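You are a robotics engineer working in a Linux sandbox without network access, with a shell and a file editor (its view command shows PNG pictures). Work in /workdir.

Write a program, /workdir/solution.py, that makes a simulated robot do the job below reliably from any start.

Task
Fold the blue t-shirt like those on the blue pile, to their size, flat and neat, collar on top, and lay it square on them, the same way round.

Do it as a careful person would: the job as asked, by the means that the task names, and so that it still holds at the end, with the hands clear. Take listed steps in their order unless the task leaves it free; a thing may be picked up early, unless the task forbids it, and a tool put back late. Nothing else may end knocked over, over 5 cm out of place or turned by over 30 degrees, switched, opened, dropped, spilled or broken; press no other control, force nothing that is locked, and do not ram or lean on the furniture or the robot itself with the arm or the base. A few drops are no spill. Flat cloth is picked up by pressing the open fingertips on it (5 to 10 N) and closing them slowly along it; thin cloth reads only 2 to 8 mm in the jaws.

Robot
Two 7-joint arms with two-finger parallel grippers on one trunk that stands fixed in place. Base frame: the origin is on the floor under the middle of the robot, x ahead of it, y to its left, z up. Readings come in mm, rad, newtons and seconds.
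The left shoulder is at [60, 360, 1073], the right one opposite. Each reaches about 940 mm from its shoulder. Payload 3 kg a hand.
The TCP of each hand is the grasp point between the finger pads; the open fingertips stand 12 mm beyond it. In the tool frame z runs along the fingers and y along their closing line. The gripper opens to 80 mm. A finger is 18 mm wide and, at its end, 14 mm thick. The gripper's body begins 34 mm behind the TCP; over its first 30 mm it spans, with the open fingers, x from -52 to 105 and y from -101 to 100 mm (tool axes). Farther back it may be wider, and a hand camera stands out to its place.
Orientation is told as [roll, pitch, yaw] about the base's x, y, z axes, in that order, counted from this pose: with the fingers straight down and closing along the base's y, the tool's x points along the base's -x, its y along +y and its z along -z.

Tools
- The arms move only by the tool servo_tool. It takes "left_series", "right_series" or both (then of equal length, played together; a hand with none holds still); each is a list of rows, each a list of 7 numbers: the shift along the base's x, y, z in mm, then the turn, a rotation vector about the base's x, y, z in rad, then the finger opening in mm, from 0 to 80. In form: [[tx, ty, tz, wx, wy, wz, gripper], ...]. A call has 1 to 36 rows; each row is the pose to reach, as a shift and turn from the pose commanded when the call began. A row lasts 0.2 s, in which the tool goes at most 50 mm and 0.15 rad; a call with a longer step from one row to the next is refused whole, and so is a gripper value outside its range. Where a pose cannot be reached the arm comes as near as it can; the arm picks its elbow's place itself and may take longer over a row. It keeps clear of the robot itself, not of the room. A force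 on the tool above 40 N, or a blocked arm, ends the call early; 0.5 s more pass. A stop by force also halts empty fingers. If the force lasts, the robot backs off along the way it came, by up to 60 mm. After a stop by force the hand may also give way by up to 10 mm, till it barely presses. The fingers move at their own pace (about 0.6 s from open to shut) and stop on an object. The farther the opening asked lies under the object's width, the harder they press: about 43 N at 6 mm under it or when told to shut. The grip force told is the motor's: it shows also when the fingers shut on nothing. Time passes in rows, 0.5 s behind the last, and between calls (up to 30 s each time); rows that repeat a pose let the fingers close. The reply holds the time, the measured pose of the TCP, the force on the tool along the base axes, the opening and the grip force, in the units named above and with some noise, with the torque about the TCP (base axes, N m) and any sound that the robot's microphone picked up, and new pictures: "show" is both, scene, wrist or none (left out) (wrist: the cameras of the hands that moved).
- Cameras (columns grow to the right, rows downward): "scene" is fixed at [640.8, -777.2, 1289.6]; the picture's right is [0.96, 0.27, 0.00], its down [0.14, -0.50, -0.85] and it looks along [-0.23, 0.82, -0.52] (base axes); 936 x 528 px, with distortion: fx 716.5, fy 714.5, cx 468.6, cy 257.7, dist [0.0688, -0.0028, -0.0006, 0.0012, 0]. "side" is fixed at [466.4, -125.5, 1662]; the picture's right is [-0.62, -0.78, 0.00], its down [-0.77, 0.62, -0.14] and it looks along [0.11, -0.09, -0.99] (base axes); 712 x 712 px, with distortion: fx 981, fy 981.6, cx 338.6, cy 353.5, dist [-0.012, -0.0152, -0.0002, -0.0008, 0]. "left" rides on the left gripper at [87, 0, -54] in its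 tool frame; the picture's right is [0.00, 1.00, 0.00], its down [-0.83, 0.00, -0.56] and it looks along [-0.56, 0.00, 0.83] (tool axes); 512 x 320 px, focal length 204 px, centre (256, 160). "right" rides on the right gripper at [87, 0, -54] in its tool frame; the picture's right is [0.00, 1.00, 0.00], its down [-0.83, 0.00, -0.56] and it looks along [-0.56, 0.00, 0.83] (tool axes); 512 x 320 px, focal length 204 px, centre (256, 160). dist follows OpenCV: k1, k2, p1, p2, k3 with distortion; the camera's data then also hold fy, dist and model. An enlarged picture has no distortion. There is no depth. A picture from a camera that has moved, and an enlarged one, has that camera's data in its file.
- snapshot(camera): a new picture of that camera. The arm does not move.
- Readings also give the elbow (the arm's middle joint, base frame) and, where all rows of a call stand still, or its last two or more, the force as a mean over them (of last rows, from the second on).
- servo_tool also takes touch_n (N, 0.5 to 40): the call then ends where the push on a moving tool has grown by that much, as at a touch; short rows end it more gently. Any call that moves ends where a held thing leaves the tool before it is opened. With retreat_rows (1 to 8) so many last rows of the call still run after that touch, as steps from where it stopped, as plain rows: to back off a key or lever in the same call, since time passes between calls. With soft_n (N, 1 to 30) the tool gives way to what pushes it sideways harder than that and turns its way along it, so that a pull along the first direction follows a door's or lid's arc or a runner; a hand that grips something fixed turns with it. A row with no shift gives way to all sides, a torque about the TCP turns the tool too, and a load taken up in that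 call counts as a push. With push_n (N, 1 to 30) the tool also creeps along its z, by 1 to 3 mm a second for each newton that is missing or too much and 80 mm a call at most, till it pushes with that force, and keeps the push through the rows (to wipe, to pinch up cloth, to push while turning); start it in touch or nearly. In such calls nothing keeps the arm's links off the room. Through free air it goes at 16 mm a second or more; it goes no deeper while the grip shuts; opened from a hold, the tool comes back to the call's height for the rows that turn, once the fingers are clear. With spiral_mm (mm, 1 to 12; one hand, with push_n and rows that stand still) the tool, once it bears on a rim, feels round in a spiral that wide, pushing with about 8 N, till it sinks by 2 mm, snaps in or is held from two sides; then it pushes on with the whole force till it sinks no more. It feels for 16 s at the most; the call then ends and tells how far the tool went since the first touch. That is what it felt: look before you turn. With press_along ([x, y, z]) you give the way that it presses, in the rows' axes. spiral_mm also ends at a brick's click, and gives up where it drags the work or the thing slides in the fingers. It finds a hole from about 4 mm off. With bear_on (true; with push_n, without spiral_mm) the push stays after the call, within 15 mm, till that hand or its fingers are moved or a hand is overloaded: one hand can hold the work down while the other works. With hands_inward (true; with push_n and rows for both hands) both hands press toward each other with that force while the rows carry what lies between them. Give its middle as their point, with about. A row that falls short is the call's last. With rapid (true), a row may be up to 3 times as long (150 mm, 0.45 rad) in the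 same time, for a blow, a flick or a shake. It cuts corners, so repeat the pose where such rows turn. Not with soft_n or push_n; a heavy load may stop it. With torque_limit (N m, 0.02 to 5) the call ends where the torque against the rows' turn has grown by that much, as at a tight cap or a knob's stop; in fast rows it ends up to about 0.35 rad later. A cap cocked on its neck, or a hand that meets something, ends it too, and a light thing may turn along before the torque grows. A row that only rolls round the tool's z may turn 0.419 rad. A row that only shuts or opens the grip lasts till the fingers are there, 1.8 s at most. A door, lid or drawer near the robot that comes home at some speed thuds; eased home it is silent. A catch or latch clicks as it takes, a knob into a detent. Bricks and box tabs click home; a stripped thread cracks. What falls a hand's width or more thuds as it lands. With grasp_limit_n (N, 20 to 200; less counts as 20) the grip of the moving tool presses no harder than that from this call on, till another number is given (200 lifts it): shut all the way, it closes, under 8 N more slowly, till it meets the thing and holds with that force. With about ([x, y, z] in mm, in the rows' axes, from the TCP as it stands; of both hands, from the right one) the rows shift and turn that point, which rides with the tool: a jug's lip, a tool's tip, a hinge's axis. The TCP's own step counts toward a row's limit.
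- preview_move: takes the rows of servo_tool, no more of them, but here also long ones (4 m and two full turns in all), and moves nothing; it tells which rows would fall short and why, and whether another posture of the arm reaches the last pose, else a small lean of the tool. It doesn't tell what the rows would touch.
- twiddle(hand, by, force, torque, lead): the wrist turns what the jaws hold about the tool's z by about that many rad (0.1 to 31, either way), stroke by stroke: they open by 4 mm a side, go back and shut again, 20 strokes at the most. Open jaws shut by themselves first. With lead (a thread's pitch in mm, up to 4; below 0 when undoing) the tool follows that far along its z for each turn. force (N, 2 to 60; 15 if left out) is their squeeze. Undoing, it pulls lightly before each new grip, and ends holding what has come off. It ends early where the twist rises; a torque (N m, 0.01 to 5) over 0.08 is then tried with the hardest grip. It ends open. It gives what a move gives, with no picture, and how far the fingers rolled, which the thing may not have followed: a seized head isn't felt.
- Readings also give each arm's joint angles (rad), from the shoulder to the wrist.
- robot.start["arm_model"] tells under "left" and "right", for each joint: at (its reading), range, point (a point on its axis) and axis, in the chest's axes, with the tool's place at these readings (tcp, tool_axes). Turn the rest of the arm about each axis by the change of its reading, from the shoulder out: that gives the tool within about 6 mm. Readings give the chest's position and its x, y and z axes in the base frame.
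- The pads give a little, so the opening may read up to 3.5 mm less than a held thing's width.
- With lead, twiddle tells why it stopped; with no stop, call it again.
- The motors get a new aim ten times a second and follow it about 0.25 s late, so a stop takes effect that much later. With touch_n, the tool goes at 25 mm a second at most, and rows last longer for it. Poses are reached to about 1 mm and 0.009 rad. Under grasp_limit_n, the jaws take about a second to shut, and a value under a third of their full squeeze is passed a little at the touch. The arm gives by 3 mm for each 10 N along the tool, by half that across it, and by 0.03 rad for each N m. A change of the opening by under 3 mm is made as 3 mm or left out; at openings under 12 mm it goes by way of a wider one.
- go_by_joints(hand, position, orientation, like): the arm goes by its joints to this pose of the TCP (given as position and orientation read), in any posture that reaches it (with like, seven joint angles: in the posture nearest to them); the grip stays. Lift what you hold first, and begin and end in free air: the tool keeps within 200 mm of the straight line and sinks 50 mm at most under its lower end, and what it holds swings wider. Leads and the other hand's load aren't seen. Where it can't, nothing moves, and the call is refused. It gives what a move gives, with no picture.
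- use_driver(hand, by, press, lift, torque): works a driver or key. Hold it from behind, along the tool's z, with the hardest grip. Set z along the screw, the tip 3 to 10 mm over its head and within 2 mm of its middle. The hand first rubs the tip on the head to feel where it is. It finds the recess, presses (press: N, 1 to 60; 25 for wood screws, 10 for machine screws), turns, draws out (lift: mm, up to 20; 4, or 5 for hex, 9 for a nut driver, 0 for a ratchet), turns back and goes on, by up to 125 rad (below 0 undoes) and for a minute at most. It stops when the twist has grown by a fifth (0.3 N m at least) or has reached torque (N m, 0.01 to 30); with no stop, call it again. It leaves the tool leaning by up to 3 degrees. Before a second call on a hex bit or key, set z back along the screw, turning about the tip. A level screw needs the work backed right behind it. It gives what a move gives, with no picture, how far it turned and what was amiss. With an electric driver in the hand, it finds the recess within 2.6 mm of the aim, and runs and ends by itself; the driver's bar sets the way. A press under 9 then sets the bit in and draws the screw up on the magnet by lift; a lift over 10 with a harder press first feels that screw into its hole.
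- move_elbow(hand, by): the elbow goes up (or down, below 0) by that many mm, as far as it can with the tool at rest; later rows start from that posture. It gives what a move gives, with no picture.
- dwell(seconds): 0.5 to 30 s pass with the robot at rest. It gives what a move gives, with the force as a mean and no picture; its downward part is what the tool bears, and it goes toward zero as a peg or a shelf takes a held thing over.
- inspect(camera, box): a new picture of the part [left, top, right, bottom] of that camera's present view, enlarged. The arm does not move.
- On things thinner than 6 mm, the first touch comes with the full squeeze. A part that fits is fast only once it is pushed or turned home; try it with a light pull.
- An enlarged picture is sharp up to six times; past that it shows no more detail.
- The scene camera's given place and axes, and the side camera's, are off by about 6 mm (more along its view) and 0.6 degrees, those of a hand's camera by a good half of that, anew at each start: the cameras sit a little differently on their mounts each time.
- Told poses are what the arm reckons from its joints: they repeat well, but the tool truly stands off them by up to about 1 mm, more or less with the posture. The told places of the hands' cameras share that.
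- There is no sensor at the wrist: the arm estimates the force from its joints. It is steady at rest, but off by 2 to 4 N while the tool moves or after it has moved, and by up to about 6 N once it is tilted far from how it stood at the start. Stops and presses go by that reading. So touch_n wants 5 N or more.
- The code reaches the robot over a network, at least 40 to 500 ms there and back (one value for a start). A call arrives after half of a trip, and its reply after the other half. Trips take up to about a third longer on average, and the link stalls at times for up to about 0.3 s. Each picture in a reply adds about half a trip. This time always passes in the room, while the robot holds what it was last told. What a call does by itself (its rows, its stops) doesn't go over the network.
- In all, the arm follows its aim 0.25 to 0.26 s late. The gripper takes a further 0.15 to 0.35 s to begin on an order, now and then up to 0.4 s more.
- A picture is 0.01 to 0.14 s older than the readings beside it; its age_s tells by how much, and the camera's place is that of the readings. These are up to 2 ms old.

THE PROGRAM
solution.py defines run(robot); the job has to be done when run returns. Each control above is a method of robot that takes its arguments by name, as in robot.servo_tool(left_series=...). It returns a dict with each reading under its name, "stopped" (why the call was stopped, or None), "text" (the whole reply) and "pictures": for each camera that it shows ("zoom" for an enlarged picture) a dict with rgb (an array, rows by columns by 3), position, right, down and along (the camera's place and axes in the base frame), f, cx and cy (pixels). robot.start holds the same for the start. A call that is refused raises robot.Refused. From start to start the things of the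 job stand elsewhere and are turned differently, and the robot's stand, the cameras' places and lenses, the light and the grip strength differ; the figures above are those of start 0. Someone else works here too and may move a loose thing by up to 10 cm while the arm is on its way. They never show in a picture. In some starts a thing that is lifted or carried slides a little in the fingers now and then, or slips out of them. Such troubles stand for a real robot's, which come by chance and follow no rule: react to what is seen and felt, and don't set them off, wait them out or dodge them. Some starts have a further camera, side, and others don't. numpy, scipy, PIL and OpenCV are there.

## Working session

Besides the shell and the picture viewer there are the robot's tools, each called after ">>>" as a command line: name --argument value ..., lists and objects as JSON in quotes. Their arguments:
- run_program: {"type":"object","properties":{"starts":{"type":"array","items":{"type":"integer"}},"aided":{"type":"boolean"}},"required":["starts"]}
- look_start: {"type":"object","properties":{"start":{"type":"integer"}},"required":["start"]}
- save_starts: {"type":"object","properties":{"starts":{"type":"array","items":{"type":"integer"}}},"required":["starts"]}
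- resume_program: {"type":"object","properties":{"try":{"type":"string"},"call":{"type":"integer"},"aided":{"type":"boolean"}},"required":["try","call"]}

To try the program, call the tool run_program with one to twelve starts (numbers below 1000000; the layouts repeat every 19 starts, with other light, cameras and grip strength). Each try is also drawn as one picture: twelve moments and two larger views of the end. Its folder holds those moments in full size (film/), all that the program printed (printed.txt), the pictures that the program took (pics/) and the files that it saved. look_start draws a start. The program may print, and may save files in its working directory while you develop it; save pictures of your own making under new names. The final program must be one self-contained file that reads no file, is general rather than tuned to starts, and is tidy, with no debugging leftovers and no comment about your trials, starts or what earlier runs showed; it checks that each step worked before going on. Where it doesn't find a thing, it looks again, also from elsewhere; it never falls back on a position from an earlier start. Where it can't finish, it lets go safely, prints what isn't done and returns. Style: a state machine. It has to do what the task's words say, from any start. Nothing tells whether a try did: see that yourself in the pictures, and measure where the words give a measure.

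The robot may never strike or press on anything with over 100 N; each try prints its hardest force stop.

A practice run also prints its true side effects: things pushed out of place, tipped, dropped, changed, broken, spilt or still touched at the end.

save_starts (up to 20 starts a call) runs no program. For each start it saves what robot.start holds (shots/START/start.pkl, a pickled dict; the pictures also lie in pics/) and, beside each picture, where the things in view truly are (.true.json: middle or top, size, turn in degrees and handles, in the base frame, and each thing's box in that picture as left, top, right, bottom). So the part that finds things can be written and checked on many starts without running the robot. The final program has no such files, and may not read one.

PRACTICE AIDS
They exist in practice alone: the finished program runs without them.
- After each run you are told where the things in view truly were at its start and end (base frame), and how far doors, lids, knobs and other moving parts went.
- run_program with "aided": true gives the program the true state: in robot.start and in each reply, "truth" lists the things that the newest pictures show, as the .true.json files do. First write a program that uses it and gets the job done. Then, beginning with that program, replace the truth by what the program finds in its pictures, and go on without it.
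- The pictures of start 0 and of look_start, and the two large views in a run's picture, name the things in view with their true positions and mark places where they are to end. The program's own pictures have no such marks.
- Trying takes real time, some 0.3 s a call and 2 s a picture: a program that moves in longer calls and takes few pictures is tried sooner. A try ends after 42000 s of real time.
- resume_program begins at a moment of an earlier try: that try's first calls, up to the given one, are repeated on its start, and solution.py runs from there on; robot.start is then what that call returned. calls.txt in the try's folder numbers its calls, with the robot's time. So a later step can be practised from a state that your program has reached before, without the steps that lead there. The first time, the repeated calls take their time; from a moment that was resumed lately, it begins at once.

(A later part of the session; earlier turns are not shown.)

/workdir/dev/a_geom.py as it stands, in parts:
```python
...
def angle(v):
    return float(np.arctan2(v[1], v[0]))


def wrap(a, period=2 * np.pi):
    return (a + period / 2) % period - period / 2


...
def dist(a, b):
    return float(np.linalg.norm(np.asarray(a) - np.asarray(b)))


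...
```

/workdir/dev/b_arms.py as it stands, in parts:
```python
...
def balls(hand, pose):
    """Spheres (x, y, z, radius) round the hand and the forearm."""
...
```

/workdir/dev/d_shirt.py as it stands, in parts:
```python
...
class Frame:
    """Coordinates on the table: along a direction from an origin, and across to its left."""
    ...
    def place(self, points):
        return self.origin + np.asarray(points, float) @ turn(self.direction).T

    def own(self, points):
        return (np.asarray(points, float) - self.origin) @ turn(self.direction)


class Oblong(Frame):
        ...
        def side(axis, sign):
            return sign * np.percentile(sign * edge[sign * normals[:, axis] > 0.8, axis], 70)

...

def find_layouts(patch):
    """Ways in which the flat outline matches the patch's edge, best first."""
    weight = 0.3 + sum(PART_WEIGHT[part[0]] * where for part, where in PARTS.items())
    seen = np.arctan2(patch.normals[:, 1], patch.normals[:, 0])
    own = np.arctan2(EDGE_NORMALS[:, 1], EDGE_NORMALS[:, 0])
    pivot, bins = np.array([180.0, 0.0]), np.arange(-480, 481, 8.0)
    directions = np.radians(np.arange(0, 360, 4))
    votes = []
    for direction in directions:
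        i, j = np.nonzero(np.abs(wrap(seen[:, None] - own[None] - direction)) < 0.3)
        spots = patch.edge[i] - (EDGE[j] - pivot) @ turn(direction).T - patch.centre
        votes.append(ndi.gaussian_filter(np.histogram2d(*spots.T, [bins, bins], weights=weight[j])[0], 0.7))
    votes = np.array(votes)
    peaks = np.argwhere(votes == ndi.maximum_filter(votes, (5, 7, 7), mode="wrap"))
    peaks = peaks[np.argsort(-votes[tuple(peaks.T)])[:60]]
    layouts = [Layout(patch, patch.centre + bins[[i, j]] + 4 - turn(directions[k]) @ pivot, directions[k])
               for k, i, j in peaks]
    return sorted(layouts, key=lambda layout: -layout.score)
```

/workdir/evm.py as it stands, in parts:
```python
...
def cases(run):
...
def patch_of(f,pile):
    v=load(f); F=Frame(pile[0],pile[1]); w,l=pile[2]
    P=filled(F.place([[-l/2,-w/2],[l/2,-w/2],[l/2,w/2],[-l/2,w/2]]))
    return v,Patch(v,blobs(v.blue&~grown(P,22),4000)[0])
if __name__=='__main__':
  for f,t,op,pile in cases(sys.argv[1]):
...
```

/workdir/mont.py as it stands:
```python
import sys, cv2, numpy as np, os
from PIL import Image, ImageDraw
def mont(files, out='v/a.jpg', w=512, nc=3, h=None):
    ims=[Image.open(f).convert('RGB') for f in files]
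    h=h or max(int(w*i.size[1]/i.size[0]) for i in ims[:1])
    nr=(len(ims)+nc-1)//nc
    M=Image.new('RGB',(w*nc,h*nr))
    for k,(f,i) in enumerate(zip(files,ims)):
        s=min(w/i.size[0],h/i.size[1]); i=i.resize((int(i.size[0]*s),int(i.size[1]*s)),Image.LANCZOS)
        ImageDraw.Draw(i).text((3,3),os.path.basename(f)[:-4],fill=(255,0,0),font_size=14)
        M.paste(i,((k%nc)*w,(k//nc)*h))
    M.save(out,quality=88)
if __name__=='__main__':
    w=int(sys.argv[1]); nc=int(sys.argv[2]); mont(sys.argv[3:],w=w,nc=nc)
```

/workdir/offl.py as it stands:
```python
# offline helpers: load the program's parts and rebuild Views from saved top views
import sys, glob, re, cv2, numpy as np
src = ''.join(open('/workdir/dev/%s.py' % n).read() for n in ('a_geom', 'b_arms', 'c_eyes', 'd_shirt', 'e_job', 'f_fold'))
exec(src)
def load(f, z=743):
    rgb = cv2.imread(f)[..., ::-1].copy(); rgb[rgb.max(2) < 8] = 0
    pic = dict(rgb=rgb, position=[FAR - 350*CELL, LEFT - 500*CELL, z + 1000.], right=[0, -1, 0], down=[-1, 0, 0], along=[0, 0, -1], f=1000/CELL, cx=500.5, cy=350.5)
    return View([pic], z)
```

View /workdir/v/a.jpg

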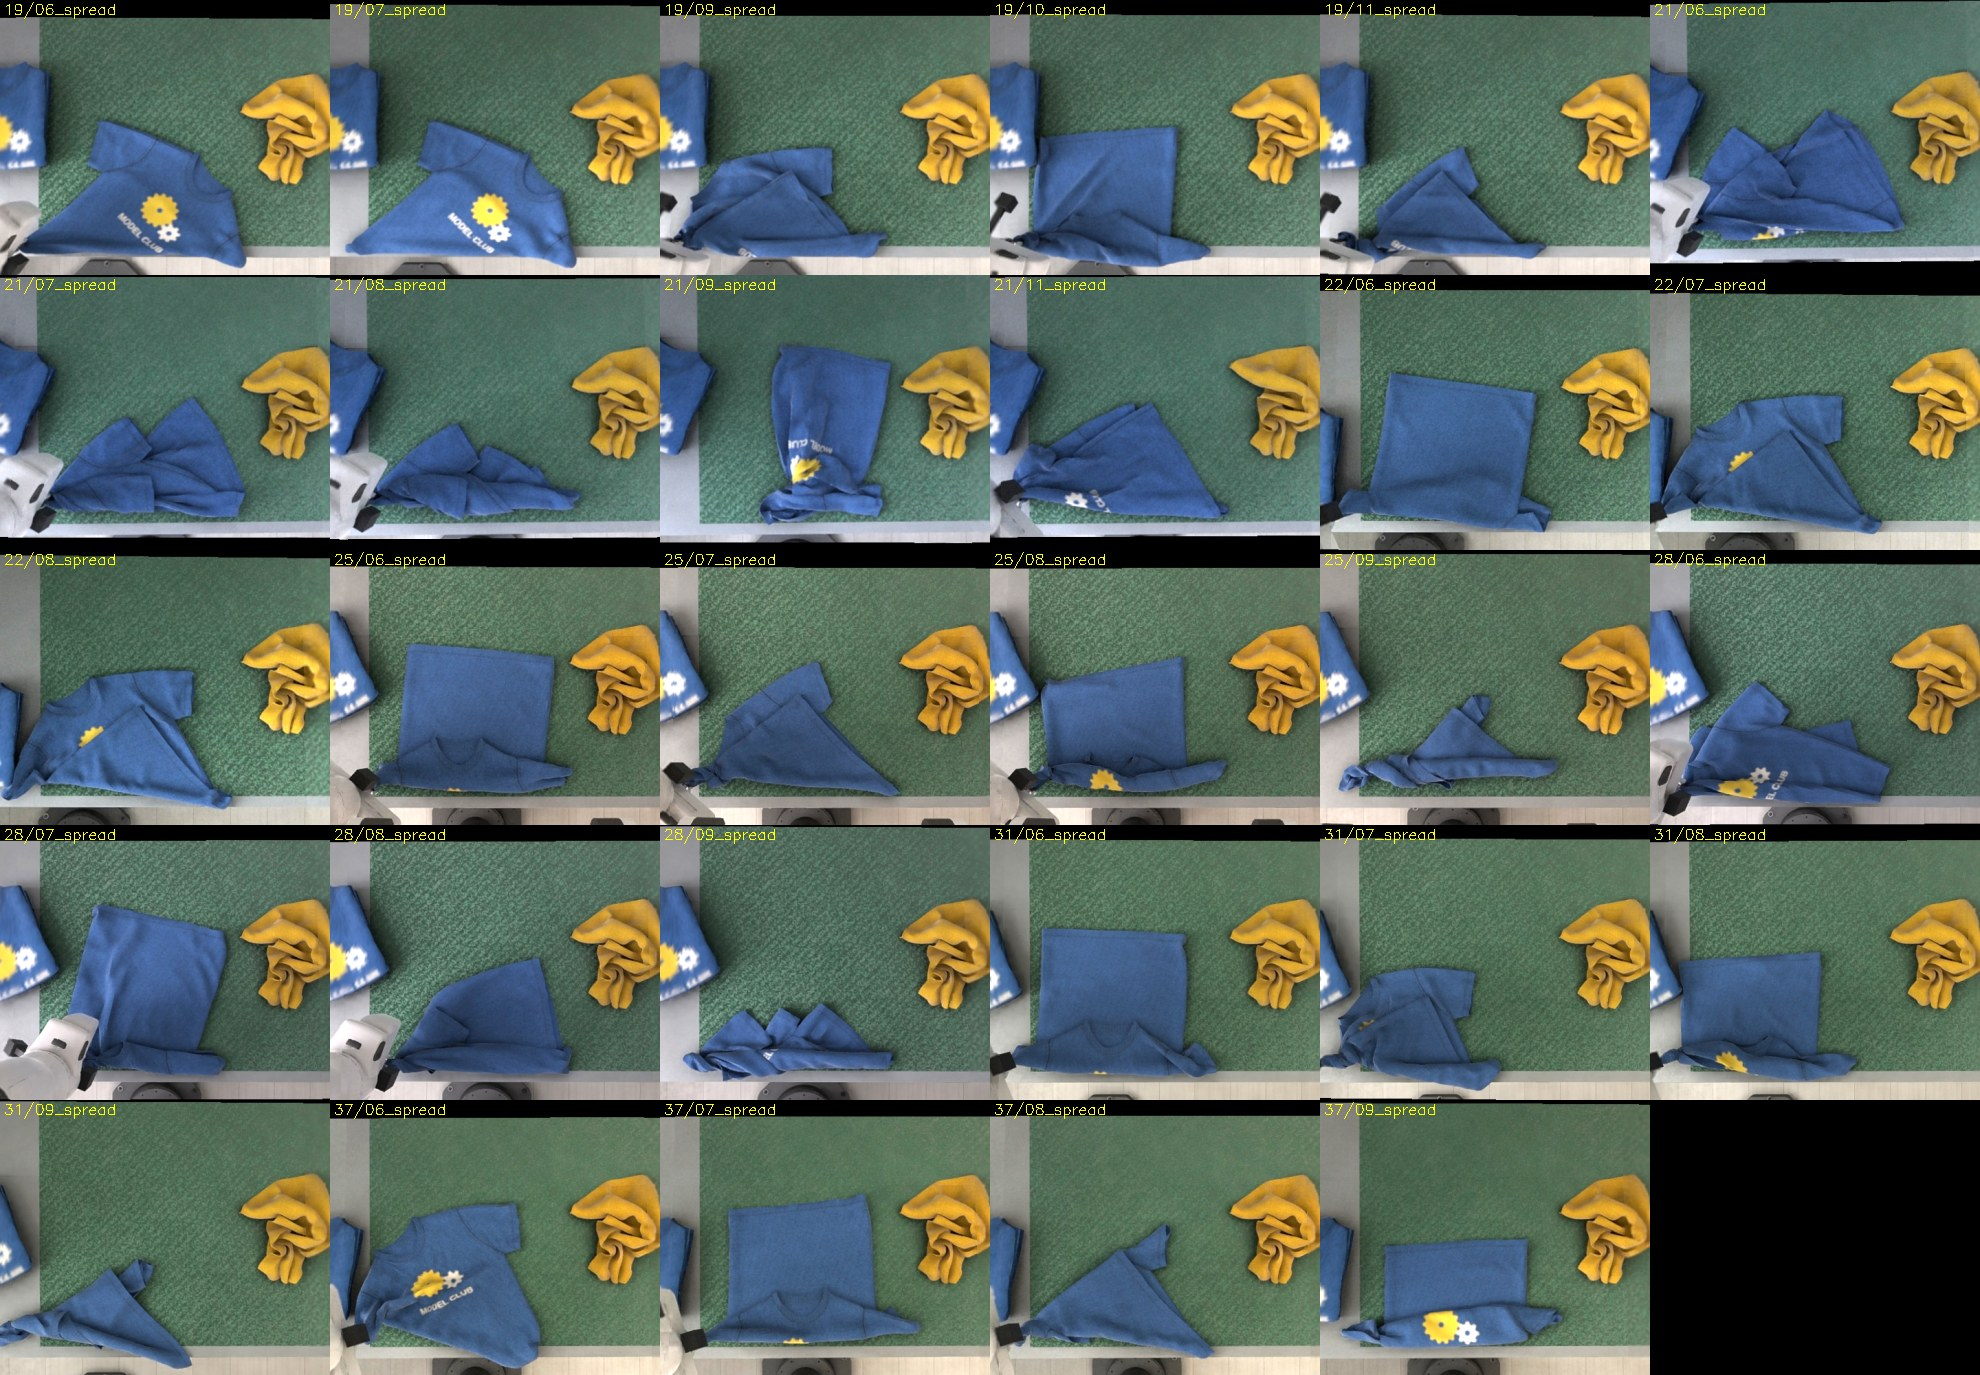

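```bash
cd /workdir && for s in 20 24 35; do echo == $s; grep -n -B5 -A6 '!!' runs/014_start$s/log.txt | head -24 | cut -c1-220; done; sed -n 78,86p runs/014_start24/calls.txt | cut -c1-260
```

```text
== 20
68-   look 13 area 93 gear None ([[382, 36, 750], [526, -3, 745], [766, -160, 743], [393, -297, 773], [568, -316, 742]], 0.63, 775.0)
69-   layout 3.43 iou 0.64 [568, -326] 1.79 ne+0:1.0 sl+1:0.3 sh+1:1.0 he+1:0.0 sl-1:0.4 sh-1:1.0 he-1:0.0
70-[2565/334 #130] lay_face_down
71-   pinch {'l': ([436, -302, 757], 2.0, [-2.9, 0.4, 0.1], 0.7), 'r': ([678, -244, 755], 3.7, [3.4, -0.0, -0.0], -0.3)}
72-   spot [352, -166] 0.00
73:   !! #136 left hand out of reach, approached as far as the arm can: row 21 (row 21: the arm would meet the other arm; short by 5.0 mm and 0.14 rad)
74-   let go {'l': ([436, -301, 967], 2.2), 'r': ([677, -244, 971], 3.6)}
75:   !! #137 left hand out of reach, approached as far as the arm can: row 5 (row 5: the arm would meet the other arm; short by 12.0 mm and 0.0 rad)
76:   !! #138 left hand out of reach, approached as far as the arm can: row 2 (row 2: the arm would meet the other arm; short by 14.0 mm and 0.017 rad)
77-   truth [[336, -114, 753], [548, -73, 742], [770, -254, 741], [397, -373, 753], [582, -321, 743]] {'centre': [554.0, -231.0, 750.0], 'corners': [[335.0, -109.0, 762.0], [403.0, -389.0, 744.0], [783.0, -249.0, 746.0],
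== 24
36-   look 8 area 101 gear None ([[391, -6, 760], [536, -1, 742], [749, -140, 741], [388, -294, 755], [558, -311, 744]], 0.66, 786.0)
37-   layout 4.22 iou 0.70 [567, -325] 1.85 ne+0:1.0 sl+1:0.1 sh+1:1.0 he+1:0.0 sl-1:0.7 sh-1:1.0 he-1:0.0
38-[1733/198 #75] lay_face_down
39-   pinch {'l': ([438, -304, 756], 2.3, [-2.9, 0.4, 0.1], 0.2), 'r': ([673, -241, 755], 2.3, [3.4, -0.0, -0.0], -0.1)}
40-   spot [352, -208] 0.00
41:   !! #81 left hand out of reach, approached as far as the arm can: row 20 (row 20: the arm would meet the other arm; short by 5.0 mm and 0.14 rad)
42-[1860/225 #81] recover
43-   let go {'l': ([438, -303, 963], 2.3)}
44:   !! #82 left hand out of reach, approached as far as the arm can: row 5 (row 5: the arm would meet the other arm; short by 17.0 mm and 0.0 rad)
45:   !! #83 left hand out of reach, approached as far as the arm can: row 2 (row 2: the arm would meet the other arm; short by 43.0 mm and 0.052 rad)
46-   spot [384, -156] 0.00
47:   !! #84 right hand out of reach, approached as far as the arm can: row 18 (row 18: the arm would meet the other arm; short by 31.0 mm and 0.0 rad)
48-[1925/233 #84] assess
49-   let go {'r': ([522, -156, 1043], 2.3)}
50:   !! #86 left hand out of reach, approached as far as the arm can: row 3 (row 3: the arm would meet the other arm; short by 25.0 mm and 0.035 rad)
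51-   look 9 area 26 gear None ([[470, -83, 742], [582, -134, 746], [580, -101, 764], [473, -215, 741], [504, -197, 784]], 0.18, 836.0)
52-[1955/238 #89] hang_by_corner
53-[1955/238 #89] draw_out
54:   !! #90 left hand out of reach, approached as far as the arm can: row 2 (row 2: the arm would meet the other arm; short by 42.0 mm and 0.052 rad)
55:   !! #90 right hand out of reach, approached as far as the arm can: row 2 (row 2: the arm would meet the other arm; short by 12.0 mm and 0.035 rad)
56-   pinch {'r': ([512, -207, 1110], 80.1, [2.7, -0.0, 0.0], -0.1)}
57-[1957/241 #90] assess
58:   !! #91 left hand out of reach, approached as far as the arm can: row 2 (row 2: the arm would meet the other arm; short by 43.0 mm and 0.052 rad)
59:   !! #91 right hand out of reach, approached as far as the arm can: row 2 (row 2: the arm would meet the other arm; short by 20.0 mm and 0.07 rad)
== 35
49-   look 10 area 78 gear None ([[639, -327, 750], [463, -556, 745], [715, -372, 741], [431, -67, 784], [586, -154, 742]], 0.53, 784.0)
50-   layout 5.21 iou 0.52 [595, -149] -2.27 ne+0:0.9 sl+1:1.0 sh+1:0.8 he+1:0.3 sl-1:0.0 sh-1:0.9 he-1:0.0
51-[2021/283 #105] lay_sideways
52-   pinch {'l': ([462, -120, 756], 6.5, [-0.7, 0.0, -0.0], 0.3), 'r': ([629, -260, 756], 3.6, [2.4, -0.0, 0.0], 0.0)}
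53-   spot [562, -219] -1.27
54:   !! #111 left hand out of reach, approached as far as the arm can: row 7 (row 7: the arm would meet the other arm; short by 17.0 mm and 0.035 rad)
55-[2184/309 #111] recover
56-   let go {'l': ([463, -130, 1019], 4.0)}
57-   spot [457, -292] 0.00
58-[2275/322 #114] assess
59-   let go {'r': ([527, -292, 849], 3.6)}
60-   look 11 area 28 gear None ([[651, -342, 742], [586, -344, 746], [606, -316, 809], [588, -213, 741], [540, -287, 796]], 0.19, 834.0)
78 213.0 s servo_tool
79 216.9 s servo_tool
80 220.0 s servo_tool
81 224.8 s servo_tool
82 227.3 s servo_tool
83 228.5 s servo_tool
84 232.8 s servo_tool
85 235.4 s servo_tool
86 237.7 s servo_tool
```

```bash
cd /workdir && cat > /tmp/g.py <<'E'
exec(open('/workdir/offl.py').read())
def g(l,r):
    a,b=balls('left',np.array(l,float)),balls('right',np.array(r,float))
    ap=np.linalg.norm(a[:,None,:3]-b[None,:,:3],axis=2)-a[:,None,3]-b[None,:,3]
    return round(ap.min()),np.unravel_index(ap.argmin(),ap.shape)
print(g([438,-304,756,-2.9,.4,.1,0],[673,-241,755,3.4,0,0,0]))
for z in (890,963):
  for lean in ((.4,.1),(.2,.05),(0,0)):
    print(z,lean,g([438,-303,z,-2.9,*lean,0],[673,-241,z,3.4,0,0,0]))
print(g([462,-120,756,-.7,0,0,0],[629,-260,756,2.4,0,0,0]))
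print(g([463,-130,1019,-.7,0,0,0],[629,-260,1019,2.4,0,0,0]))
for y in (-50,-150,-250):
  for x in (300,400,520):
    for z in (755,1000,1180):
      print(y,x,z,'line pi',g([x,y,z,0,0,0,0],[x+285,y,z,3.14,0,0,0])[0],g([x,y,z,-3.14,0,0,0],[x+285,y,z,0,0,0,0])[0],g([x,y,z,-1.57,0,0,0],[x+285,y,z,1.57,0,0,0])[0],'line 0',g([x+285,y,z,-3.14,0,0,0],[x,y,z,0,0,0,0])[0],g([x+285,y,z,-1.57,0,0,0],[x,y,z,1.57,0,0,0])[0])
E
python3 /tmp/g.py; python3 mont.py 936 2 runs/014_start24/film/*1[01]* >/dev/null 2>&1; ls runs/014_start24/film
```

```text
(54, (np.int64(6), np.int64(9)))
890 (0.4, 0.1) (15, (np.int64(6), np.int64(10)))
890 (0.2, 0.05) (-20, (np.int64(6), np.int64(9)))
890 (0, 0) (-45, (np.int64(6), np.int64(9)))
963 (0.4, 0.1) (-18, (np.int64(6), np.int64(10)))
963 (0.2, 0.05) (-43, (np.int64(6), np.int64(9)))
963 (0, 0) (-67, (np.int64(6), np.int64(9)))
(50, (np.int64(6), np.int64(8)))
(34, (np.int64(6), np.int64(8)))
-50 300 755 line pi 59 41 59 line 0 70 70
-50 300 1000 line pi 23 23 23 line 0 48 48
-50 300 1180 line pi 14 14 14 line 0 46 46
-50 400 755 line pi 29 29 29 line 0 39 39
-50 400 1000 line pi -1 -1 -1 line 0 25 25
-50 400 1180 line pi -6 -6 1 line 0 -8 22
-50 520 755 line pi -20 -20 -20 line 0 6 6
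-50 520 1000 line pi -16 -16 -15 line 0 10 10
-50 520 1180 line pi -52 -52 -17 line 0 -17 9
-150 300 755 line pi 50 41 50 line 0 81 81
-150 300 1000 line pi -6 -6 -6 line 0 71 71
-150 300 1180 line pi -24 -24 -24 line 0 51 66
-150 400 755 line pi 19 19 19 line 0 50 50
-150 400 1000 line pi -27 -27 -27 line 0 49 54
-150 400 1180 line pi -34 -34 -34 line 0 28 47
-150 520 755 line pi -29 -29 -29 line 0 32 32
-150 520 1000 line pi -49 -49 -49 line 0 32 35
-150 520 1180 line pi -84 -84 -42 line 0 10 34
-250 300 755 line pi 43 41 43 line 0 91 81
-250 300 1000 line pi -32 -32 -32 line 0 85 81
-250 300 1180 line pi -64 -64 -64 line 0 69 81
-250 400 755 line pi 13 13 13 line 0 75 75
-250 400 1000 line pi -49 -49 -49 line 0 68 77
-250 400 1180 line pi -69 -69 -69 line 0 51 71
-250 520 755 line pi -36 -36 -36 line 0 57 57
-250 520 1000 line pi -77 -77 -77 line 0 51 60
-250 520 1180 line pi -98 -98 -76 line 0 32 59
00_0s.png
01_20s.png
02_43s.png
03_73s.png
04_92s.png
05_115s.png
06_149s.png
07_184s.png
08_225s.png
09_265s.png
10_325s.png
11_366s.png
```

```bash
cd /workdir && cp -r dev dev_014 && python3 - <<'E'
s=open('dev/d_shirt.py').read()
i=s.index('def find_layouts')
s=s[:i]+'''def find_hem(patch):
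    """The hem's corners, left one first as seen from the collar, or None.

    The hem is a straight edge of the body's width with a straight side square to each end.
    """
    def straight(first, count):
        run = patch.edge[(first + np.sign(count) * np.arange(abs(count) + 1)) % len(patch.edge)]
        line = Frame(run[0], angle(run[-1] - run[0]))
        return line, np.abs(line.own(run)[:, 1]).max()

    corners = [patch.tree.query(np.r_[tip, 0, 0])[1] for _, tip in patch.corners()]
    best = (1.0, None)
    for first in corners:
        for last in corners:
            count = (last - first) % len(patch.edge)
            length = dist(patch.edge[first], patch.edge[last])
            if not 255 < length < 345 or 3 * count > length + 45:
                continue
            hem, bow = straight(first, count)
            sides = straight(first - 6, -30), straight(last + 6, 30)
            skew = [wrap(side.direction - hem.direction - np.pi / 2) for side, _ in sides]
            width = dist(*(side.place([45, 0]) for side, _ in sides))
            flaw = max(bow / 22, max(np.abs(skew)) / 0.5, abs(skew[0] - skew[1]) / 0.5,
                       max(bow for _, bow in sides) / 12, abs(width - 315) / 40)
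            best = min(best, (flaw, patch.edge[[last, first]]), key=lambda item: item[0])
    return best[1]
'''
open('dev/d_shirt.py','w').write(s)
E
cat > evh.py <<'E'
exec(open('/workdir/evm.py').read().split("if __name__")[0])
out=[]
for run in sys.argv[1:]:
  for f,t,op,pile in cases(run):
    v,p=patch_of(f,pile); h=find_hem(p); H=t[:2,:2]
    true=dist(*H)>265 and max(np.linalg.norm(p.edge-c,axis=1).min() for c in H)<22
    if h is None and not true: continue
    err=None if h is None else min(max(dist(h[0],H[0]),dist(h[1],H[1])),max(dist(h[0],H[1]),dist(h[1],H[0])))
    print(f,'true' if true else '    ','MISSED' if h is None else 'err %.0f'%err, round(dist(*H)))
E
python3 evh.py 013 014
```

```text
runs/013_start20/top_10_spread.jpg true err 7 309
runs/013_start28/top_18_spread.jpg      err 34 261
runs/013_start28/top_19_lay_by_side.jpg      err 32 255
runs/013_start33/top_14_spread.jpg true err 11 306
runs/013_start33/top_15_spread.jpg true err 6 306
runs/013_start33/top_16_lay_by_shoulders.jpg      err 52 303
runs/013_start33/top_17_lay_by_shoulders.jpg      err 30 300
runs/014_start20/top_08_lay_face_down.jpg true err 18 282
runs/014_start21/top_11_spread.jpg true MISSED 269
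runs/014_start22/top_06_spread.jpg true err 9 320
runs/014_start22/top_09_lay_face_down.jpg true err 28 283
runs/014_start24/top_08_spread.jpg      err 92 145
runs/014_start25/top_06_spread.jpg true err 7 315
runs/014_start25/top_08_spread.jpg true err 8 300
runs/014_start27/top_12_lay_face_down.jpg      err 13 258
runs/014_start28/top_07_spread.jpg true err 24 278
runs/014_start31/top_06_spread.jpg true err 10 312
runs/014_start35/top_06_spread.jpg true err 8 295
runs/014_start37/top_07_spread.jpg true err 7 290
runs/014_start37/top_09_spread.jpg true err 7 311
```

```bash
cd /workdir && python3 tops.py 400 4 runs/013_start28/top_18* runs/013_start33/top_1[467]* runs/014_start20/top_08* runs/014_start22/top_09* runs/014_start24/top_08* runs/014_start27/top_12* runs/014_start35/top_06* runs/014_start27/top_1[01]* runs/013_start20/top_10*
```

```text
(no output)
```

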